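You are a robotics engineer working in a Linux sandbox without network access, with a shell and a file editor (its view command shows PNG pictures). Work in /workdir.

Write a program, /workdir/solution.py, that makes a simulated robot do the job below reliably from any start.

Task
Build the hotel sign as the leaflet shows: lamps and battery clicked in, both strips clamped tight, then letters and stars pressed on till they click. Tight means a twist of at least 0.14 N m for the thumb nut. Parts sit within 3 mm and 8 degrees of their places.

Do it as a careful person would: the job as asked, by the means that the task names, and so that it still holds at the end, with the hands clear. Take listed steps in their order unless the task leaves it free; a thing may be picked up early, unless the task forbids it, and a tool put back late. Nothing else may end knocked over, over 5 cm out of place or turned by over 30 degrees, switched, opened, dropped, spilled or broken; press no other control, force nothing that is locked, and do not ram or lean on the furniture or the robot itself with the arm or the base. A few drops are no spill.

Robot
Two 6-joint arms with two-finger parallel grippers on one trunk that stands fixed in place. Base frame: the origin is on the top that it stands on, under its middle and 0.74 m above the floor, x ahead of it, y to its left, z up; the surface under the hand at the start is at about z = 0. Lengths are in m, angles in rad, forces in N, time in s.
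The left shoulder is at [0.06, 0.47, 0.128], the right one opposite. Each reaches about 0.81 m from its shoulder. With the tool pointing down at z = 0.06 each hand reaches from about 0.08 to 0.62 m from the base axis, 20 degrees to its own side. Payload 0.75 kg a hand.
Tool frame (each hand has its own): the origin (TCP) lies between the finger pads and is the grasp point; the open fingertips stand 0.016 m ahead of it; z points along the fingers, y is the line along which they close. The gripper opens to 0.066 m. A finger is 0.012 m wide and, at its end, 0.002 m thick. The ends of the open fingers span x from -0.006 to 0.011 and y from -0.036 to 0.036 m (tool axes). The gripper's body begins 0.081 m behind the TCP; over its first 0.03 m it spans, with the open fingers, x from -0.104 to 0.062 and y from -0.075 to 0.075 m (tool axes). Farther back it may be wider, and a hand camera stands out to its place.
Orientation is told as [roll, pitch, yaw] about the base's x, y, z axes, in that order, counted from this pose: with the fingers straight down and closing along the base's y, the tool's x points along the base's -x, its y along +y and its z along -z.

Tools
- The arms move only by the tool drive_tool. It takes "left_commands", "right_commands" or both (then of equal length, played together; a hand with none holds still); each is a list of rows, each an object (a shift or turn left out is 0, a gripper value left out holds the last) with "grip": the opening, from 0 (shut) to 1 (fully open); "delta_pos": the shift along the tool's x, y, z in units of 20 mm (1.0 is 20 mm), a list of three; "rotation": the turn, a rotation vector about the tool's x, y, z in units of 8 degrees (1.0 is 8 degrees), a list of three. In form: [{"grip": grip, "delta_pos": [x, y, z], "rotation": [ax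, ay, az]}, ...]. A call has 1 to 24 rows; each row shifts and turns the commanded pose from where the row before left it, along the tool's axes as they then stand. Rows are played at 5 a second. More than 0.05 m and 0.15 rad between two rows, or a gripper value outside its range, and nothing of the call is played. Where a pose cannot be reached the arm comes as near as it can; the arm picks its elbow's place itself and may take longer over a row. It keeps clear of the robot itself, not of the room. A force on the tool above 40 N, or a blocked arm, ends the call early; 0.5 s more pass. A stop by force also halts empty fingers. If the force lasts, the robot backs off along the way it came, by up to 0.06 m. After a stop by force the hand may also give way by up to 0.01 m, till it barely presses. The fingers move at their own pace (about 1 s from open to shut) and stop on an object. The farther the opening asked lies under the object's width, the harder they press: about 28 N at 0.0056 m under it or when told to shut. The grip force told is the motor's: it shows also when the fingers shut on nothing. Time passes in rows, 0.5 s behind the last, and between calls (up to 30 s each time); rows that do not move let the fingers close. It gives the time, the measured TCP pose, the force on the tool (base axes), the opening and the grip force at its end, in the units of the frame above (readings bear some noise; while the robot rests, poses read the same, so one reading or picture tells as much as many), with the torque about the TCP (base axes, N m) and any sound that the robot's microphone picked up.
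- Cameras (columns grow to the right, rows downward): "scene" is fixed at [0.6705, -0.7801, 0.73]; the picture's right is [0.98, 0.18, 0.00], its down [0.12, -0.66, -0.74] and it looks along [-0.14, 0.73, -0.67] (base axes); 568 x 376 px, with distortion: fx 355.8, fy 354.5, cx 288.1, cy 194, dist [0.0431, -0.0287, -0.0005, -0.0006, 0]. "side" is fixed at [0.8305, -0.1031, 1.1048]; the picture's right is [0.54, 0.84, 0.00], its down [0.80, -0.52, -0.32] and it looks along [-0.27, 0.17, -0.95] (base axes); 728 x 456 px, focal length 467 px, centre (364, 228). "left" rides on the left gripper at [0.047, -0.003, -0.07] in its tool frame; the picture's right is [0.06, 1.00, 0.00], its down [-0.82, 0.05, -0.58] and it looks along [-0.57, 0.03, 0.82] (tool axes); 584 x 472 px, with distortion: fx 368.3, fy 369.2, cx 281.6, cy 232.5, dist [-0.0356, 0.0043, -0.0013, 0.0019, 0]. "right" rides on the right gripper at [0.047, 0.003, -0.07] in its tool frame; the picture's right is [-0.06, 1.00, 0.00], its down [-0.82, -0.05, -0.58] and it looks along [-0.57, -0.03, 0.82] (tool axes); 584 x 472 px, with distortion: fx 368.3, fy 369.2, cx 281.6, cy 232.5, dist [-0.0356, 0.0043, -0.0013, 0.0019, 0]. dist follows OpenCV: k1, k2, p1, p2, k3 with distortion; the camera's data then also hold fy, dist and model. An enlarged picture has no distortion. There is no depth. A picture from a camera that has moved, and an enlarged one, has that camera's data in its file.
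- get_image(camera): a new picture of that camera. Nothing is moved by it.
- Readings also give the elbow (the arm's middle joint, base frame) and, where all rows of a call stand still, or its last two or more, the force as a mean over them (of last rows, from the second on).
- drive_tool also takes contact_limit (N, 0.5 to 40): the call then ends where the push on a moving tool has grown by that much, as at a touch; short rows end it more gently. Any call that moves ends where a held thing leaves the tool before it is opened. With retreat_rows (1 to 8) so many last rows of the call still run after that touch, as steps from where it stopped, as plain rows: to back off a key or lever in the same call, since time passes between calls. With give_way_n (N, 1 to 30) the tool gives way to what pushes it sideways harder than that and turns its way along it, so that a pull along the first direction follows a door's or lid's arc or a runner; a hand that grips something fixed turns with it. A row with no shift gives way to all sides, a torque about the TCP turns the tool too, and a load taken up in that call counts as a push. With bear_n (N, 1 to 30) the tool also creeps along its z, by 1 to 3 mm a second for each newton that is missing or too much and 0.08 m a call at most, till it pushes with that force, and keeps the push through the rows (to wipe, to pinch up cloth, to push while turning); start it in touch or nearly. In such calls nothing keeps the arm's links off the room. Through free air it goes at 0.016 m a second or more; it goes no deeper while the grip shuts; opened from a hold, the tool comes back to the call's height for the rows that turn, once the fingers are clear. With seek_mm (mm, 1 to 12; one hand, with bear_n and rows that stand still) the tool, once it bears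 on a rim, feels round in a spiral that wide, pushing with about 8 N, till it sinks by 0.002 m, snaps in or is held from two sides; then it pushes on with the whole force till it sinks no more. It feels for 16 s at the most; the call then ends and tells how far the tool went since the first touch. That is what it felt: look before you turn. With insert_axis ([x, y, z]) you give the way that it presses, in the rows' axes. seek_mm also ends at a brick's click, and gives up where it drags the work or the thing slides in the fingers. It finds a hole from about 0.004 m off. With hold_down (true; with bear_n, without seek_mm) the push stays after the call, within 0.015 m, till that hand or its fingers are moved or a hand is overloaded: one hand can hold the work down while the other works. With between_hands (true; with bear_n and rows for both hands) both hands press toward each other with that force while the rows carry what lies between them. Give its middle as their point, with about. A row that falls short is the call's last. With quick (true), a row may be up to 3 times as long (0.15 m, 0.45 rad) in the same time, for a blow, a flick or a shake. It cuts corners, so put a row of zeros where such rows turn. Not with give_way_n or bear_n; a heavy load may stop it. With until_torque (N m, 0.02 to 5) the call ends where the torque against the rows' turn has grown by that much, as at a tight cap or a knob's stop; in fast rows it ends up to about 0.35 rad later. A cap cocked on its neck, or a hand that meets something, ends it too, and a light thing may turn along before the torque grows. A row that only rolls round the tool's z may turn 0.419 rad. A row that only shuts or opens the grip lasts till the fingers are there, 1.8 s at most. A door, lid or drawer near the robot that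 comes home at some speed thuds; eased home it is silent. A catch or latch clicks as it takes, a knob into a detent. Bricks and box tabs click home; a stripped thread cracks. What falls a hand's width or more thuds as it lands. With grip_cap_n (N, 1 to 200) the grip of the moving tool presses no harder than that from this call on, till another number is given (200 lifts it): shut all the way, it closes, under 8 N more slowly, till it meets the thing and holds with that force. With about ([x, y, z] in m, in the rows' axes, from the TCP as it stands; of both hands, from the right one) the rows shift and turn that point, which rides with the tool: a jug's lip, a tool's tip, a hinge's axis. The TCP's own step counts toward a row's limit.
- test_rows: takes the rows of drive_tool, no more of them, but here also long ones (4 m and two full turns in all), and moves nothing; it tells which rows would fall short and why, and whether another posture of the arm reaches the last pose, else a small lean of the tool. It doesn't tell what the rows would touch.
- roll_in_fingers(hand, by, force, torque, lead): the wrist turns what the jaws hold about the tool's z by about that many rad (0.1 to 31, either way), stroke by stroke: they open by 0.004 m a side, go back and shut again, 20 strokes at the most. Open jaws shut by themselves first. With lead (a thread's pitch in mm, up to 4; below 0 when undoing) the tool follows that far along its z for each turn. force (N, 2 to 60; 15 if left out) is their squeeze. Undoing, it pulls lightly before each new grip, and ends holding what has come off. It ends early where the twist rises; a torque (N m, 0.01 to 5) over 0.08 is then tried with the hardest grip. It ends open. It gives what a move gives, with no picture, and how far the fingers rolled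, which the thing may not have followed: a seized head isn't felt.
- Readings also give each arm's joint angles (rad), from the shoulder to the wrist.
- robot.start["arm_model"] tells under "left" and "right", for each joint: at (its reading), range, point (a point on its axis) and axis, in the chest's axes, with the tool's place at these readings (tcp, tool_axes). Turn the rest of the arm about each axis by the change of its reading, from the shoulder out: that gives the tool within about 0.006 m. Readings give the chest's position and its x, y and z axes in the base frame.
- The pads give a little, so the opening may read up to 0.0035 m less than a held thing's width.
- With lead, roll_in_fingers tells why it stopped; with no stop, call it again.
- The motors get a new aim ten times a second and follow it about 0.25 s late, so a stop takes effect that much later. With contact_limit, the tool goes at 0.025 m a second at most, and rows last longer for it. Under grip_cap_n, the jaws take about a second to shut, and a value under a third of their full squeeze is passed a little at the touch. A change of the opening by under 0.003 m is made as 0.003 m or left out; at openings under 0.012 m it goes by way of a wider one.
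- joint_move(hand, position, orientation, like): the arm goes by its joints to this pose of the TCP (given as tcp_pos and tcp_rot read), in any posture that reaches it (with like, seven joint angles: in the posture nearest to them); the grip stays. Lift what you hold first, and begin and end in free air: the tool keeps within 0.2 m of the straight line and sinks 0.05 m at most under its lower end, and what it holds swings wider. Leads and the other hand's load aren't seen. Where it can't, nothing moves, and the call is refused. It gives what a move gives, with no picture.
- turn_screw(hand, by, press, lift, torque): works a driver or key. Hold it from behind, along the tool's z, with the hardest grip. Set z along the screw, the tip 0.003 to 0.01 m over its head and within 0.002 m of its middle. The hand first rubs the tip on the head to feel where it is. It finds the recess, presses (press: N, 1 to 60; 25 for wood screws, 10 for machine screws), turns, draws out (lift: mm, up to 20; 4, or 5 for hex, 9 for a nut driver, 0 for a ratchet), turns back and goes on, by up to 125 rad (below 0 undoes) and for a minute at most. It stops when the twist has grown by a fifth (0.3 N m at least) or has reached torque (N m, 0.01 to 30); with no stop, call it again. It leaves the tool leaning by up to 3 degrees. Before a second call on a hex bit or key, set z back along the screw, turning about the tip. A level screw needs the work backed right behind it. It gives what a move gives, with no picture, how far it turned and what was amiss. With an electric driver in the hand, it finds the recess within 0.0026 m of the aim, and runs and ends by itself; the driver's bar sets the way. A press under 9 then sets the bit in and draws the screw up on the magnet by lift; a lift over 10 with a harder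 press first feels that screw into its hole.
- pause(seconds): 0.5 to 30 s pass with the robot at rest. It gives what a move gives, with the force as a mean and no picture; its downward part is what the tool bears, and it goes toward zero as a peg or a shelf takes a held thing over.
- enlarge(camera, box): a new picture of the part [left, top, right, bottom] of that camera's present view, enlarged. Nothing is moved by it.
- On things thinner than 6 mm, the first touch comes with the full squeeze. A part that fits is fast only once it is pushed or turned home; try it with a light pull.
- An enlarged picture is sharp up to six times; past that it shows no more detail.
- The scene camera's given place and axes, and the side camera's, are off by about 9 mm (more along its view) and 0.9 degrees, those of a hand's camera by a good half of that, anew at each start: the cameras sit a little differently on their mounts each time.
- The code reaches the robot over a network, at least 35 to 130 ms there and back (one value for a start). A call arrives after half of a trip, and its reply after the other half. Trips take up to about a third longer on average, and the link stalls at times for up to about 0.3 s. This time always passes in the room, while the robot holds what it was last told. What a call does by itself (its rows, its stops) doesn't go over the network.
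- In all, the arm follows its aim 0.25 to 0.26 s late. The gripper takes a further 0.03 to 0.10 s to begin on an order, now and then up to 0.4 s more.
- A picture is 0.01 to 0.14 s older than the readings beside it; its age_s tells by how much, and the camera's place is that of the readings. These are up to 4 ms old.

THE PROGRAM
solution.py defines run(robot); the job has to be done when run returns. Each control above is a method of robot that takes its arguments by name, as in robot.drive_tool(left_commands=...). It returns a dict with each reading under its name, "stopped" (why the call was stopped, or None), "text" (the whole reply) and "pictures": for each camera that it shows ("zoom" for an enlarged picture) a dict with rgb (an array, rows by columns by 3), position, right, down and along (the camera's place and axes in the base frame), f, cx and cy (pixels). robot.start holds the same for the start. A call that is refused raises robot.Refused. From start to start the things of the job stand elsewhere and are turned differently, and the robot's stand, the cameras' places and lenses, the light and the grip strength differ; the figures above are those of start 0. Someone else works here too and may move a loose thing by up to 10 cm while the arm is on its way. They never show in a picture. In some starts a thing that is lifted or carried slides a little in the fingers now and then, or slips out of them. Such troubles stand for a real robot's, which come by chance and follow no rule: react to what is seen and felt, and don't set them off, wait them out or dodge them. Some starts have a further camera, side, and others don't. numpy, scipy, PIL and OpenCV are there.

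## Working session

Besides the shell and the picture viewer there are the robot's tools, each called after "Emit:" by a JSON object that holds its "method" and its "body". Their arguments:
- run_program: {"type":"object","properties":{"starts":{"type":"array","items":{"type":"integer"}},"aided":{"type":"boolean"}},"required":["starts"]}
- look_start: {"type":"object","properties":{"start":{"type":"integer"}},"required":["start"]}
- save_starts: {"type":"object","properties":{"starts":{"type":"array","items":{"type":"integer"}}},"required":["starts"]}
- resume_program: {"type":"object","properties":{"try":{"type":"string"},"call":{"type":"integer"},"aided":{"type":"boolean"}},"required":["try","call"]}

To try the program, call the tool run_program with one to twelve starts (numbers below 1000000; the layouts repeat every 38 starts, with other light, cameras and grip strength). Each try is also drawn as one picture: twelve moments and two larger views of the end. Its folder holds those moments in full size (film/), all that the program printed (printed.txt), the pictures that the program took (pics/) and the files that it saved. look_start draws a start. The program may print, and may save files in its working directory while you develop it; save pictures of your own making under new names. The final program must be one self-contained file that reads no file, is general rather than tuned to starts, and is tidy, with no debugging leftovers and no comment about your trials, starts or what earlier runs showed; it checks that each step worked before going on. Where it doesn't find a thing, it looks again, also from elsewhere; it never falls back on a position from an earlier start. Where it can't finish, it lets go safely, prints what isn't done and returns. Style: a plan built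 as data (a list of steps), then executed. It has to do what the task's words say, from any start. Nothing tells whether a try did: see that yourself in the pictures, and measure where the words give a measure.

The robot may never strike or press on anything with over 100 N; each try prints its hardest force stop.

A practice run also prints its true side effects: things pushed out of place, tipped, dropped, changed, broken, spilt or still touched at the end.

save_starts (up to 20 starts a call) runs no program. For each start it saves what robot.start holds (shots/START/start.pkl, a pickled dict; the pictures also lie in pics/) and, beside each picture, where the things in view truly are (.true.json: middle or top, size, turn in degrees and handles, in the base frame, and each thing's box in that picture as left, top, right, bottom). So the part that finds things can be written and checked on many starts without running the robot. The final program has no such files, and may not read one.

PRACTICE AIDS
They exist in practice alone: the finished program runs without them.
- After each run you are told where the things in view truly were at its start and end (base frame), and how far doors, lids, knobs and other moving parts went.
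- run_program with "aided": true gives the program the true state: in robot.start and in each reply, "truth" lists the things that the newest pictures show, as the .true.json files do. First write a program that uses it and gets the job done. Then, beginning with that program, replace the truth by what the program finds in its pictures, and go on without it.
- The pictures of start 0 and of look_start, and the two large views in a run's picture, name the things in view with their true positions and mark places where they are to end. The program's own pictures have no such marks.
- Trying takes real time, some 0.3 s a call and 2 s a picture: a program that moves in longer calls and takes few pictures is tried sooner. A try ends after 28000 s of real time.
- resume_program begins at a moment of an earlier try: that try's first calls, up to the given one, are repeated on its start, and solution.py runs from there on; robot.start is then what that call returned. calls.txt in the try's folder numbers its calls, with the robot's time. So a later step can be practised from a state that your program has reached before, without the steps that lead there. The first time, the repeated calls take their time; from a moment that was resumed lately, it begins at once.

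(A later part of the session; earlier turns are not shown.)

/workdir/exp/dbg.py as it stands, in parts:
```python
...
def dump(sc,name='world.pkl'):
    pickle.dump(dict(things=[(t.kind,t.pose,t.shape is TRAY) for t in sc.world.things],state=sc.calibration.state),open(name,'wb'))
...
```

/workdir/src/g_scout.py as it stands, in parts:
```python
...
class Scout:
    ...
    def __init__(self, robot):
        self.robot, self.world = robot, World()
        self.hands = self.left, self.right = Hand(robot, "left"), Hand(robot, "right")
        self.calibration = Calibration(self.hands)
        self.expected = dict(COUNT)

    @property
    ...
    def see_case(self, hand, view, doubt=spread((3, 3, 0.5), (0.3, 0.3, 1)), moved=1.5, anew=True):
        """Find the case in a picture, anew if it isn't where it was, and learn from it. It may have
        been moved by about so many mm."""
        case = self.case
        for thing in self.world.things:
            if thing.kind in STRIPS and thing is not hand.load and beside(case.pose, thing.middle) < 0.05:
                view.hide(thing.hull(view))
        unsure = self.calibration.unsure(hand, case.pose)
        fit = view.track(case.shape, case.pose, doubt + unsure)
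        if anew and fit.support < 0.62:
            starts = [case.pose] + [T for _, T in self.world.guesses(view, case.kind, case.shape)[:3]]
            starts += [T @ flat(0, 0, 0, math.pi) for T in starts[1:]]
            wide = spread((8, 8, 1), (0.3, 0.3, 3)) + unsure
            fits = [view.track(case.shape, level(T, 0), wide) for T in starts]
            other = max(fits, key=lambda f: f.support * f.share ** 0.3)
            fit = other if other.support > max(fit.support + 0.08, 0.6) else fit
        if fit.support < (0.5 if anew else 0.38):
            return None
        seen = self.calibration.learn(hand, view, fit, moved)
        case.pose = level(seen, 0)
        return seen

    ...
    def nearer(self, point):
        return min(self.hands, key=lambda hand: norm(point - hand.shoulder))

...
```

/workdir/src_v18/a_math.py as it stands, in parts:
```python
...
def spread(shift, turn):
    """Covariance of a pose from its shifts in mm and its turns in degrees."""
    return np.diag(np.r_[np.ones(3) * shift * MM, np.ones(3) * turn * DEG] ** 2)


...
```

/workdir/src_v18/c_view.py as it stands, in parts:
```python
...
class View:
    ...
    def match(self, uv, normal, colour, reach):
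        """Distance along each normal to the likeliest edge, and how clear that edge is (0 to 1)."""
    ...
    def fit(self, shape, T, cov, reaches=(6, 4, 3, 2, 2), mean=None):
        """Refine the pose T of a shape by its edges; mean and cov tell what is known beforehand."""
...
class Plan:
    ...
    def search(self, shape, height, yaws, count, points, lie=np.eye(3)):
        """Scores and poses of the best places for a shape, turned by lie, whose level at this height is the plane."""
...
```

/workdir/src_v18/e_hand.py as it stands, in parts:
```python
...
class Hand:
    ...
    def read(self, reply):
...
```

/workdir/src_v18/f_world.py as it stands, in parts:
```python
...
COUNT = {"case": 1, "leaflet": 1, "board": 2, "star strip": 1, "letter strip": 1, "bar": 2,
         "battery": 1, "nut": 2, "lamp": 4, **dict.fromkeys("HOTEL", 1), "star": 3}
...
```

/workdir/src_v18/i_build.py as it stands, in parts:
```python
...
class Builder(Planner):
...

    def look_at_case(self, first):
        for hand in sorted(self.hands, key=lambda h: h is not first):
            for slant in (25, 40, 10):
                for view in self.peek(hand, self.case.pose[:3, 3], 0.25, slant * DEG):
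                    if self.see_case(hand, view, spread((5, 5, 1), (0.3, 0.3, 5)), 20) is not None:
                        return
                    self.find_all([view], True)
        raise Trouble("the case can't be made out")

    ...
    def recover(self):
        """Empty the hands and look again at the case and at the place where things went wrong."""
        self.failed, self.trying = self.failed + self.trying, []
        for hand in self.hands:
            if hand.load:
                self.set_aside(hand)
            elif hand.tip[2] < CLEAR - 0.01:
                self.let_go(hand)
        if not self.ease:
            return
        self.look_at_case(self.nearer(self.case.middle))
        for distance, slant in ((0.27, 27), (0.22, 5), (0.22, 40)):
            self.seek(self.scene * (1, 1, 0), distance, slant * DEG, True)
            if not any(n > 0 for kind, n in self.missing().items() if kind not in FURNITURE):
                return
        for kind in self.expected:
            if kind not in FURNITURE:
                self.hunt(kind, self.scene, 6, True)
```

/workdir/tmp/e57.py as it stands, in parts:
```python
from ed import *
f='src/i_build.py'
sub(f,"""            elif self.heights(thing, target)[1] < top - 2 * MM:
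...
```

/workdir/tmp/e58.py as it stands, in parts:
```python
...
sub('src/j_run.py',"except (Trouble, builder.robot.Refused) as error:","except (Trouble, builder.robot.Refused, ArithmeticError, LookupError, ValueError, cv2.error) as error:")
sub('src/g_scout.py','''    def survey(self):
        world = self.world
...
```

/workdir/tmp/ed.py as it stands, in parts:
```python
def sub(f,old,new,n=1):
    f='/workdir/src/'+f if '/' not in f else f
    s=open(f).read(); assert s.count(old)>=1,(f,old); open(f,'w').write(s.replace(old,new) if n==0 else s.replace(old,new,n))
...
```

```bash
cd /workdir; sed -n 1,133p src/f_world.py; sed -n 159,400p src/f_world.py
```

```text
# ---------------------------------------------------------------- what stands where

AREA = (0.10, 0.80, -0.72, 0.68)
COUNT = {"case": 1, "leaflet": 1, "board": 2, "star strip": 1, "letter strip": 1, "bar": 2,
         "battery": 1, "nut": 2, "lamp": 4, **dict.fromkeys("HOTEL", 1), "star": 3}
SYMMETRY = {"board": 2, "bar": 2, "battery": 2, "lamp": 2, "H": 2, "O": 2, "star": 5, "nut": 6}
LOOKALIKES = {"case": ((0, math.pi),), "star strip": ((0, math.pi), (0.06, 0), (-0.06, 0))}
FURNITURE = ("case", "leaflet", "board")
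MARGINS = (1, 2, 4, 7, 11, 14)
LEVEL = spread((3, 3, 1.5), (0.7, 0.7, 4))
TOPPLED = 60 * DEG


def leaning(x, y, yaw):
    """The frame of the leaflet with the middle of its lower edge at x, y."""
    return flat(x, y, 3 * MM, yaw) @ frame(rz(TURN / 4) @ rx(60 * DEG))


def level(T, z=None):
    return flat(*T[:2, 3], T[2, 3] if z is None else z, yaw_of(T))


def grounded(shape, T):
    """Poses of a shape, raised or lowered till its lowest point is at height 0."""
    return shifted(T, -apply(T, shape.point)[..., 2:].min(-2) * UP)


def beside(cases, point):
    """How far a point lies from the outline of the case in each of these poses."""
    local = ((point - cases[..., None, :3, 3]) @ cases[..., :3, :2])[..., 0, :]
    return np.linalg.norm(np.maximum(np.abs(local) - SHAPES["case"].high, 0), axis=-1)


def stances_of(kind, fold=1):
    """The turns in which a part stands firmly on its side, its top facing along -y; of those that
    are alike by this fold of symmetry, only one."""
    shape, angles = SHAPES[kind], {}
    middle = np.argwhere(shape.height > 0).mean(0)[::-1] * shape.CELL + shape.corner
    for a, b, out in shape.sides(cv2.convexHull(shape.solids[0][0].astype(np.float32))[:, 0]):
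        if min((middle - a) @ unit(b - a), (b - middle) @ unit(b - a)) > 3 * MM:
            angle = math.atan2(-out[0], -out[1])
            angles[round(angle / DEG) % (360 // fold)] = angle
    return rx(TURN / 4) @ rz(np.array(list(angles.values())))


def lies_of(kind):
    """How a thing may be turned after a fall."""
    fold = SYMMETRY.get(kind, 1)
    if kind == "nut":
        return [rx(TURN / 4)]
    rolls = np.array((40,) if kind in SOCKETS else (40, 90) if kind == "bar" else (25, 48)) * DEG
    rolls = np.r_[rolls, -rolls] if fold % 2 else rolls
    lies = [*rx(rolls), *ry(rolls), *([*stances_of(kind, fold), DOWN] if kind in SOCKETS else [])]
    return [lie for lie in lies if np.ptp(SHAPES[kind].point @ lie[2]) < 0.056]


class Thing:
    def __init__(self, kind, pose):
        self.kind, self.pose, self.origin, self.shape, self.misses = kind, pose, pose, HANDLED[kind], 0

    @property
    def middle(self):
        return apply(self.pose, UP * self.shape.top / 2)

    def hull(self, view):
        return cv2.convexHull(view.pixels(self.shape.point, self.pose).astype(np.float32))


class Relief:
    """The height of everything on the table, on a grid of 1 mm, widened by each of the margins."""

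    STEP = 0.25 * MM

    def __init__(self, things):
        self.corner = np.array(AREA[::2])
        size = np.round((np.array(AREA[1::2]) - self.corner) / MM).astype(int)
        height = np.zeros(size[::-1], np.float32)
        for thing in things:
            T, shape = thing.pose, thing.shape
            if tilt_of(T) < 5 * DEG:
                M = np.c_[T[:2, :2] * shape.CELL, T[:2, :2] @ shape.corner + T[:2, 3] - self.corner] / MM
                layer = cv2.warpAffine(shape.height, M, tuple(size), flags=cv2.INTER_NEAREST, borderValue=-1)
                np.maximum(height, layer + np.float32(T[2, 3]), out=height)
            elif thing.kind != "leaflet":
                P = apply(T, shape.point)
                hull = cv2.convexHull(np.round((P[:, :2] - self.corner) / MM).astype(np.int32))
                np.maximum(height, cv2.fillConvexPoly(np.zeros_like(height), hull, P[:, 2].max()), out=height)
        height = cv2.convertScaleAbs(height, alpha=1 / self.STEP)
        self.maps = np.array([height] + [cv2.dilate(height, disc(r)) for r in MARGINS])
        self.leaflets = [inv(t.pose) for t in things if t.kind == "leaflet"]

    def height(self, P, margin=-1):
        j, i = np.moveaxis(np.round((P[..., :2] - self.corner) / MM).astype(int), -1, 0)
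        return self.STEP * self.maps[margin + 1, i.clip(0, self.maps.shape[1] - 1), j.clip(0, self.maps.shape[2] - 1)]

    def from_leaflet(self, P):
        gap = np.full(P.shape[:-1], np.inf)
        for T in self.leaflets:
            local = apply(T, P)
            gap = np.minimum(gap, np.linalg.norm(local - local.clip((-0.21, 0, -0.01), (0.21, 0.297, 0)), axis=-1))
        return gap

    def gaps(self, hand, T, opening):
        """How far the gripper stays above the table's things, with three margins, and how far
        gripper and arm stay from the leaflet."""
        points, finger, margin = GRIPPER
        P = apply(T, points) + finger * (T[:, :3, 1] * np.reshape(opening, (-1, 1)) / 2)[:, None]
        bottom = P[..., 2] - np.take(MARGINS, margin) * 0.4 * MM
        over = [(bottom - self.height(P, np.minimum(margin + k, 5))).min(-1) for k in range(3)]
        middles, radii = hand.spheres(hand.ik(T))
        beside = np.minimum(self.from_leaflet(P).min(-1) - 5 * MM, (self.from_leaflet(middles) - radii).min(-1))
        return over, beside

    def cost(self, hand, T, opening, wary=6 * MM):
        """How awkward each of these poses of the tool is; infinite where it can't be taken."""
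        shape = T.shape[:-2]
        T, opening = T.reshape(-1, 4, 4), np.broadcast_to(opening, shape).ravel()
        cost = hand.strain(T)
        reached = np.flatnonzero(np.isfinite(cost))
        for part in (reached[i:i + 300] for i in range(0, len(reached), 300)):
            over, beside = self.gaps(hand, T[part], opening[part])
            extra = 0.5 * (over[1] < -MM) + 0.3 * (over[2] < -MM) + 40 * np.maximum(wary + 0.015 - beside, 0)
            cost[part] += np.where((over[0] < -MM) | (beside < wary), np.inf, extra)
        return cost.reshape(shape)


class World:
    def __init__(self):
        self.things, self.built, self.reliefs = [], [], {}

    def of(self, kind):
    def relief(self, *without):
        things = [t for t in self.things if t not in without]
        key = tuple((t.shape, t.pose.round(3).tobytes()) for t in things)
        relief = self.reliefs.pop(key, None) or Relief(things)
        self.reliefs = dict(list(self.reliefs.items())[-3:] + [(key, relief)])
        return relief

    def ground(self):
        return self.relief(*(t for t in self.things if t.kind not in FURNITURE))

    def floor(self, kind, T):
        """The height at which a thing of this kind comes to lie at T."""
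        if kind in FURNITURE:
            return 0.0
        P = apply(T, SHAPES[kind].point)
        return float(np.percentile(self.ground().height(P if kind in RAILED else (P + 3 * T[:3, 3]) / 4), 97))

    def settle(self, view, kind, T, cov):
        """Fit a loose thing that is near T as one that lies level, or else tilted or on its side."""
        shape = SHAPES[kind]
        if kind == "leaflet":
            return view.track(shape, T, cov + spread(2, 1))
        pivot, eye = flat(0, 0, -shape.top), view.camera[:3, 3]
        ray = apply(T, UP * shape.top / 2) + UP * shape.top / 2 - eye
        flip = FLIPS[kind] if kind in FLIPS and T[2, 2] < -0.85 else np.eye(4)
        rest = level(T @ flip)
        for _ in range(2):
            z = self.floor(kind, rest)
            rest = flat(*(eye + ray * (z + shape.top - eye[2]) / ray[2])[:2], z, yaw_of(rest))
        fit = view.track(shape, rest @ flip, carry(cov + carry(LEVEL, pivot), flip), 2)
        tilted = tilt_of(T) > 5 * DEG
        if kind in FURNITURE or not 0.25 * (not tilted) <= fit.support < (0.75 if kind in STRIPS else 0.9):
            return fit
        others, tilting = [], spread((2, 2, 3), (*np.minimum(0.6 / shape.high[::-1], 12), 4))
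        if tilt_of(T) > TOPPLED:
            others.append(view.track(shape, T, carry(cov + LEVEL, inv(level(T)) @ T), 3))
        else:
            if tilted or fit.support < 0.7 or self.uneven(kind, fit.pose):
                others += [view.track(shape, S, cov + carry(tilting, pivot), 3) for S in [fit.pose] + [T] * tilted]
            for k in (-1, 1) * (kind in ("lamp", "battery")):
                roll = frame(rx(k * TURN / 4), (0, k * shape.top / 2, shape.high[1]))
                others.append(view.track(shape, level(fit.pose, z) @ roll, carry(cov + LEVEL + spread(2, 0), roll), 3))
        others = [f for f in others
                  if f.evidence > 1.15 * fit.evidence and tilt_of(f.pose) > 5 * DEG and f.pose[2, 3] > -5 * MM]
        return max(others, key=lambda f: f.support + 0.04 * f.pose[:3, 2] @ T[:3, 2], default=fit)

    def uneven(self, kind, T):
        """Whether there is an edge or another thing here that a thing could be propped on."""
        size = norm(SHAPES[kind].high)
        others = (t for t in self.things if t.kind not in FURNITURE)
        beside = any(0.012 < norm(t.pose[:2, 3] - T[:2, 3]) < size + min(norm(t.shape.high), 0.03) for t in others)
        return beside or np.ptp(self.ground().height(apply(T, SHAPES[kind].point * 1.4))) > 2 * MM

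    def guesses(self, view, kind, shape=None, fallen=False):
        """Places in a picture where a thing of this kind may be, each with a score."""
        shape = shape or SHAPES[kind]
        if kind == "leaflet":
            plans = (Plan(view, leaning(x, 0, a * DEG), (-0.6, 0.6, -0.15, 0.4), 4 * MM)
                     for x, a in zip(*every((0.26, 0.29, 0.32, 0.35, 0.38), (-14, 0, 14))))
            found = [g for plan in plans for g in plan.search(shape, 0, np.arange(-9, 10, 3) * DEG, 1, 100)]
            return [(s, leaning(*(T[:3, 3] - T[:3, 1] * (T[2, 3] - 3 * MM) / T[2, 1])[:2], yaw_of(T) - TURN / 4))
                    for s, T in sorted(found, key=lambda g: -g[0])[:3]]
        radius, span = norm(shape.high - shape.low) / 2, TURN / (1 if fallen else SYMMETRY.get(kind, 1))
        cell, points = (1.5 * MM, 50) if radius < 0.1 else (4 * MM, 110)
        yaws = np.linspace(0, span, math.ceil(span * radius / (2.5 * cell)), endpoint=False)
        if fallen:
            return [g for z in (13 * MM, 36 * MM) for lie in lies_of(kind)
                    for g in view.plan(z, AREA, cell).search(shape, lie[2, 2] * shape.top / 2, yaws, 2, points, lie)]
        z, height = {"case": (14 * MM, 14 * MM), "board": (6 * MM, 6 * MM)}.get(kind, (19 * MM, shape.top))
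        return view.plan(z, AREA, cell).search(shape, height, yaws, 8, points)

    def find(self, views, wanted, doubt=spread(0, 0), anywhere=False):
        """Look in these pictures for so many more things of each kind, and note them. What may lie
        anywhere may have fallen, also onto the case."""
        guesses, kinds = [], [kind for kind in wanted if wanted[kind] > 0]
        for view in views:
            view.seeming = self.lookalikes(view, kinds) if anywhere else []
            guesses += [(score, kind, fallen, view, T) for kind in kinds for fallen in range(1 + anywhere)
                        for score, T in self.guesses(view, kind, fallen=fallen)
                        if score > 0.3 and not self.taken(view, kind, T, anywhere)]
            view.plans.clear()
        fits, tried = [], Counter()
        for score, kind, fallen, view, T in sorted(guesses, key=lambda g: -g[0]):
            if tried[kind, fallen] < 4 + 3 * wanted[kind]:
                tried[kind, fallen] += 1
                fit = self.settle(view, kind, T, doubt + fallen * spread(4, 2))
                for x, yaw in () if fallen and fit.support < 0.55 else LOOKALIKES.get(kind, ()):
                    other = self.settle(view, kind, fit.pose @ flat(x, 0, 0, yaw), doubt)
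                    fit = other if other.support > fit.support and other.evidence > 0.7 * fit.evidence else fit
                whole = fit.share > 0.3 if kind in FURNITURE else fit.share > 0.6 and not self.sunk(kind, fit.pose)
                if fit.support > 0.6 and whole:
                    fits.append((fit.support * min(fit.share, 1) ** 0.35 * fit.evidence ** 0.15, kind, view, fit))
        wanted, found = dict(wanted), []
        for _, kind, view, fit in sorted(fits, key=lambda f: -f[0]):
            if wanted[kind] > 0 and not self.taken(view, kind, fit.pose, anywhere):
                wanted[kind] -= 1
                found.append(Thing(kind, fit.pose))
                self.things.append(found[-1])
        return found

    def verify(self, views, thing):
        """Correct the pose of a loose thing from a picture, or forget the thing if it doesn't show there."""
        for view in views:
            fit = self.settle(view, thing.kind, thing.pose, spread((4, 4, 2.5), (0.5, 0.5, 2)))
            if fit.support > 0.55 and fit.share > 0.2:
                thing.pose = self.facing(view, thing.kind, fit)
                return True
        self.things.remove(thing)
        return False

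    @staticmethod
    def facing(view, kind, fit):
        """The pose of a fit or the same turned upside down, as the sockets that show or don't show tell."""
        T = fit.pose
        rising = T[:3, 2] @ unit(view.camera[:3, 3] - T[:3, 3])
        if kind not in SOCKETS or abs(rising) < 0.45:
            return T
        turned = view.track(SHAPES[kind], T @ FLIPS[kind], spread(3, 5))
        under, over = (turned, fit) if rising > 0 else (fit, turned)
        radii = (1.5, 6.5) if kind == "star" else (0.9, 3.8)
        P = np.array([[ring(x, y, radius) for radius in radii] for x, y in SOCKETS[kind]]) * MM
        uv = view.pixels(P @ np.eye(2, 3), under.pose)
        uv = uv[view.usable(uv).all((1, 2))]
        if not len(uv):
            return T
        hole, face = view.sample(uv).max(-1).swapaxes(0, 1)
        darkness = np.median(hole, 1) / np.maximum(np.percentile(face, 20, 1), 1)
        likely = under.support > over.support + 0.1 and darkness.min() < 0.85
        return (under if darkness.max() < (0.96 if likely else 0.85) else over).pose

    def stood(self, thing, R):
        """The pose of a thing that stands where it is, but turned like this."""
        T = grounded(thing.shape, frame(R, thing.middle - R[:, 2] * thing.shape.top / 2))
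        return shifted(T, UP * self.floor(thing.kind, T))

    def drop(self, thing):
        """Note that a thing that was let go has fallen onto the side that was nearest to level."""
        R = thing.pose[:3, :3]
        ups = np.vstack([UP, -UP, stances_of(thing.kind)[:, 2]])
        up = ups[np.argmax(ups @ R[2])]
        for _ in range(2):
            R = rexp(np.cross(R @ up, UP)) @ R
        thing.pose = self.stood(thing, R)

    def doubtful(self, view):
        """The loose things that a picture should show but doesn't."""
        shown = [t for t in self.things if t.kind not in ("case", "leaflet") and view.looks_down_on(t.middle)
                 and view.usable(view.pixels(t.shape.point, t.pose)).mean() > (0.4 if t.kind == "board" else 0.8)]
        return [t for t in shown if self.settle(view, t.kind, t.pose, spread(2, 2)).support < 0.55]

    def sunk(self, kind, T):
        """Whether a thing at T would be inside the table, the case or a part that is built in."""
        shape = SHAPES[kind]
        P = apply(T, shape.point - 2 * MM * (shape.face + shape.other))
        return T[2, 3] < -8 * MM or np.mean(self.ground().height(P) - P[:, 2] > 4 * MM) > 0.4

    def lookalikes(self, view, kinds):
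        """What seem to be loose things of these kinds on the case: those that are built in, and bare prints."""
        case = self.of("case")[0]
        things = [Thing(kind, case.pose @ seat) for kind, seat in self.built if kind in kinds]
        prints = [(kind, seat @ flat(x * MM, 0, STRIP * MM)) for base, seat in self.built
                  for kind, x in BORNE.get(base, ()) if kind in kinds]
        seen = prints and view.track(case.shape, case.pose, spread((3, 3, 1), (0.5, 0.5, 1)))
        for kind, place in prints:
            fit = view.fit(PRINTS[kind], seen.pose @ place, spread((0.8, 0.8, 0.3), (0.2, 0.2, 0.5)), (3, 2))
            if seen.support < 0.5 or fit.share < 0.7 or fit.support > 0.72:
                things.append(Thing(kind, case.pose @ above(place, -SHAPES[kind].top)))
        return things

    def taken(self, view, kind, T, anywhere):
        """Whether something known already shows where this thing would be, or the room behind the table."""
        uv = tuple(view.pixels(UP * SHAPES[kind].top, T))
        if kind in ("case", "leaflet"):
            return False
        if kind == "board":
            return any(norm(t.pose[:3, 3] - T[:3, 3]) < 0.25 for t in self.things if t.kind in ("board", "case"))
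        others = [t for t in self.things if t.kind != "board" and not (anywhere and t.kind == "case")]
        others += [t for t in view.seeming if t.kind == kind]
        covered = any(cv2.pointPolygonTest(t.hull(view), uv, True) > -4 for t in others)
        return covered or not view.looks_down_on(T[:3, 3])
```

```bash
cd /workdir; export PYTHONPATH=$PYTHONPATH:.:tmp; cat > tmp/lows.py <<'E'
import glob,re,numpy as np
rows=[]
for r in sorted(glob.glob('runs/03[1-9]_start*')):
    try: L=open(r+'/log.txt').read().split('\n')
    except: continue
    step=''; jumped=False; hand=''
    for l in L:
        if l.startswith('STEP'): step=' '.join(l.split()[1:7])
        m=re.match(r'\s+([lr]) (\w+) #',l)
        if m:
            hand=m[1]
            if m[2]=='jump': jumped=True
        m=re.search(r'case (\d\.\d\d) (None|\[)',l)
        if m:
            tag=l.split()[0]; v=re.findall(r'v\d\d\d',l)
            rows.append((float(m[1]),m[2]=='None',tag,jumped,hand,r[5:],step,v[-1] if v else '')); jumped=False
import pickle; pickle.dump(rows,open('tmp/lows.pkl','wb'))
for j in (True,False):
    for tag in ('case','sight','nut','laid'):
        x=np.array([r[0] for r in rows if r[3]==j and r[2]==tag])
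        if len(x): print('after jump' if j else 'near',tag,len(x),np.percentile(x,[0,0.2,1,5,50]).round(2))
for r in sorted(r for r in rows if r[3])[:40]: print(r)
print()
for r in sorted(r for r in rows if not r[3])[:25]: print(r)
E
python3 tmp/lows.py
```

```text
after jump case 974 [0.06 0.09 0.11 0.65 0.85]
after jump sight 869 [0.08 0.48 0.67 0.72 0.84]
near case 3 [0.33 0.33 0.33 0.33 0.33]
near sight 7519 [0.51 0.53 0.55 0.65 0.78]
near nut 1261 [0.59 0.62 0.64 0.68 0.81]
near laid 293 [0.63 0.64 0.67 0.73 0.84]
(0.06, False, 'case', True, 'l', '031_start59', '15 tighten that nut call 720', 'v246')
(0.07, False, 'case', True, 'l', '032_start39', '13 tighten that nut call 593', 'v198')
(0.08, False, 'sight', True, 'r', '032_start39', '21 press on the L call', 'v585')
(0.09, False, 'sight', True, 'r', '032_start39', '21 press on the L call', 'v509')
(0.09, True, 'case', True, 'r', '032_start39', '21 press on the L call', 'v502')
(0.09, True, 'case', True, 'r', '035_start49', '8 lay on the letter strip', 'v174')
(0.1, False, 'case', True, 'l', '032_start70', '15 tighten that nut call 553', 'v187')
(0.1, True, 'case', True, 'l', '031_start70', '11 lay on a clamp bar', 'v148')
(0.1, True, 'case', True, 'l', '035_start49', '8 lay on the letter strip', 'v205')
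(0.1, True, 'case', True, 'r', '035_start49', '8 lay on the letter strip', 'v195')
(0.11, True, 'case', True, 'l', '035_start49', '8 lay on the letter strip', 'v171')
(0.11, True, 'case', True, 'l', '035_start49', '8 lay on the letter strip', 'v185')
(0.11, True, 'case', True, 'r', '035_start49', '8 lay on the letter strip', 'v202')
(0.11, True, 'case', True, 'r', '035_start49', '8 lay on the letter strip', 'v207')
(0.12, True, 'case', True, 'l', '035_start49', '8 lay on the letter strip', 'v170')
(0.12, True, 'case', True, 'l', '035_start49', '8 lay on the letter strip', 'v177')
(0.12, True, 'case', True, 'l', '035_start49', '8 lay on the letter strip', 'v184')
(0.12, True, 'case', True, 'l', '035_start49', '8 lay on the letter strip', 'v190')
(0.12, True, 'case', True, 'l', '035_start49', '8 lay on the letter strip', 'v191')
(0.12, True, 'case', True, 'l', '035_start49', '8 lay on the letter strip', 'v197')
(0.12, True, 'case', True, 'l', '035_start49', '8 lay on the letter strip', 'v198')
(0.12, True, 'case', True, 'r', '035_start49', '8 lay on the letter strip', 'v209')
(0.13, True, 'case', True, 'l', '035_start49', '8 lay on the letter strip', 'v204')
(0.14, True, 'case', True, 'l', '035_start49', '8 lay on the letter strip', 'v183')
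(0.14, True, 'case', True, 'l', '035_start49', '8 lay on the letter strip', 'v199')
(0.14, True, 'case', True, 'r', '035_start49', '8 lay on the letter strip', 'v173')
(0.14, True, 'case', True, 'r', '035_start49', '8 lay on the letter strip', 'v181')
(0.14, True, 'case', True, 'r', '035_start49', '8 lay on the letter strip', 'v188')
(0.15, True, 'case', True, 'l', '035_start49', '8 lay on the letter strip', 'v192')
(0.16, True, 'case', True, 'l', '035_start49', '8 lay on the letter strip', 'v178')
(0.16, True, 'case', True, 'l', '035_start49', '8 lay on the letter strip', 'v206')
(0.17, True, 'case', True, 'r', '035_start49', '8 lay on the letter strip', 'v172')
(0.19, True, 'case', True, 'r', '035_start49', '8 lay on the letter strip', 'v187')
(0.2, True, 'case', True, 'l', '035_start49', '8 lay on the letter strip', 'v176')
(0.2, True, 'case', True, 'r', '035_start49', '8 lay on the letter strip', 'v179')
(0.2, True, 'case', True, 'r', '035_start49', '8 lay on the letter strip', 'v193')
(0.2, True, 'case', True, 'r', '035_start49', '8 lay on the letter strip', 'v200')
(0.21, True, 'case', True, 'r', '035_start49', '8 lay on the letter strip', 'v180')
(0.21, True, 'case', True, 'r', '035_start49', '8 lay on the letter strip', 'v201')
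(0.21, True, 'case', True, 'r', '035_start49', '8 lay on the letter strip', 'v208')

(0.33, True, 'case', False, 'l', '038_start76', '6 set the case within reach', 'v077')
(0.33, True, 'case', False, 'r', '032_start67', '1 set the case within reach', 'v021')
(0.36, True, 'case', False, 'r', '038_start71', '1 set the case within reach', 'v021')
(0.51, False, 'sight', False, 'r', '031_start59', '12 put on a thumb nut', 'v211')
(0.52, False, 'sight', False, 'r', '032_start39', '21 press on the L call', 'v547')
(0.52, False, 'sight', False, 'r', '032_start39', '21 press on the L call', 'v551')
(0.52, False, 'sight', False, 'r', '032_start39', '21 press on the L call', 'v552')
(0.52, False, 'sight', False, 'r', '032_start39', '21 press on the L call', 'v553')
(0.52, False, 'sight', False, 'r', '032_start39', '21 press on the L call', 'v569')
(0.52, False, 'sight', False, 'r', '032_start39', '21 press on the L call', 'v578')
(0.53, False, 'sight', False, 'r', '031_start59', '12 put on a thumb nut', 'v212')
(0.53, False, 'sight', False, 'r', '032_start39', '21 press on the L call', 'v519')
(0.53, False, 'sight', False, 'r', '032_start39', '21 press on the L call', 'v520')
(0.53, False, 'sight', False, 'r', '032_start39', '21 press on the L call', 'v521')
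(0.53, False, 'sight', False, 'r', '032_start39', '21 press on the L call', 'v525')
(0.53, False, 'sight', False, 'r', '032_start39', '21 press on the L call', 'v532')
(0.53, False, 'sight', False, 'r', '032_start39', '21 press on the L call', 'v533')
(0.53, False, 'sight', False, 'r', '032_start39', '21 press on the L call', 'v534')
(0.53, False, 'sight', False, 'r', '032_start39', '21 press on the L call', 'v536')
(0.53, False, 'sight', False, 'r', '032_start39', '21 press on the L call', 'v537')
(0.53, False, 'sight', False, 'r', '032_start39', '21 press on the L call', 'v542')
(0.53, False, 'sight', False, 'r', '032_start39', '21 press on the L call', 'v545')
(0.53, False, 'sight', False, 'r', '032_start39', '21 press on the L call', 'v546')
(0.53, False, 'sight', False, 'r', '032_start39', '21 press on the L call', 'v548')
(0.53, False, 'sight', False, 'r', '032_start39', '21 press on the L call', 'v549')
```

```bash
cd /workdir; export PYTHONPATH=$PYTHONPATH:.:tmp; python3 - <<'E'
from ed import sub
sub('src/g_scout.py','''        self.expected = dict(COUNT)
''','''        self.expected, self.checked = dict(COUNT), False
''')
sub('src/g_scout.py','''        been moved by about so many mm."""
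        case = self.case
''','''        been moved by about so many mm. A poor view will do if its place has just been checked."""
        case, least = self.case, 0.5 if anew and not self.checked else 0.38
        self.checked &= not anew
''')
sub('src/g_scout.py','''        if fit.support < (0.5 if anew else 0.38):
''','''        if fit.support < least:
''')
sub('src/i_build.py','''    def look_at_case(self, first):
        for hand''','''    def look_at_case(self, first):
        self.checked = False
        for hand''')
sub('src/i_build.py','''spread((5, 5, 1), (0.3, 0.3, 5)), 20) is not None:
                        return
''','''spread((5, 5, 1), (0.3, 0.3, 5)), 20) is not None:
                        self.checked = True
                        return
''')
E
diff -r src src_v18; sed -i 's/b.expected=st\[.expected.\]$/b.expected=st["expected"]; b.checked=False/' dev.py exp/dbg.py; grep -n "checked" dev.py exp/dbg.py | cut -c1-60; cat mk.sh; df -h /workdir | tail -1; ./mk.sh exp/none.py; python3 -c "import solution" ; rm -f log.txt
```

```text
diff -r src/g_scout.py src_v18/g_scout.py
26c26
<         self.expected, self.checked = dict(COUNT), False
---
>         self.expected = dict(COUNT)
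105,107c105,106
<         been moved by about so many mm. A poor view will do if its place has just been checked."""
<         case, least = self.case, 0.5 if anew and not self.checked else 0.38
<         self.checked &= not anew
---
>         been moved by about so many mm."""
>         case = self.case
120c119
<         if fit.support < least:
---
>         if fit.support < (0.5 if anew else 0.38):
diff -r src/i_build.py src_v18/i_build.py
463d462
<         self.checked = False
468d466
<                         self.checked = True
dev.py:40:    st=U(open(f'/workdir/runs/{run}/step{k:02d}.pk
exp/dbg.py:116:    st=pickle.load(open(f,'rb')); b=Builder._
#!/bin/bash
cd /workdir; cat src/[a-m]_*.py exp/dbg.py "$@" > solution.py; python3 -m py_compile solution.py
/dev/vda        252G   30G   53G  36% /
```

```bash
cd /workdir; export PYTHONPATH=$PYTHONPATH:.:tmp; cp src_v18/i_build.py src/i_build.py; python3 - <<'E'
from ed import sub
sub('src/i_build.py','''        self.failed, self.trying = self.failed + self.trying, []
''','''        self.failed, self.trying, self.checked = self.failed + self.trying, [], False
''')
sub('src/i_build.py','''        self.look_at_case(self.nearer(self.case.middle))
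''','''        self.look_at_case(self.nearer(self.case.middle))
        self.checked = True
''')
E
diff -r src src_v18; ./mk.sh exp/none.py; python3 -c "import solution" ; rm -f log.txt
```

```text
diff -r src/g_scout.py src_v18/g_scout.py
26c26
<         self.expected, self.checked = dict(COUNT), False
---
>         self.expected = dict(COUNT)
105,107c105,106
<         been moved by about so many mm. A poor view will do if its place has just been checked."""
<         case, least = self.case, 0.5 if anew and not self.checked else 0.38
<         self.checked &= not anew
---
>         been moved by about so many mm."""
>         case = self.case
120c119
<         if fit.support < least:
---
>         if fit.support < (0.5 if anew else 0.38):
diff -r src/i_build.py src_v18/i_build.py
498c498
<         self.failed, self.trying, self.checked = self.failed + self.trying, [], False
---
>         self.failed, self.trying = self.failed + self.trying, []
507d506
<         self.checked = True
```

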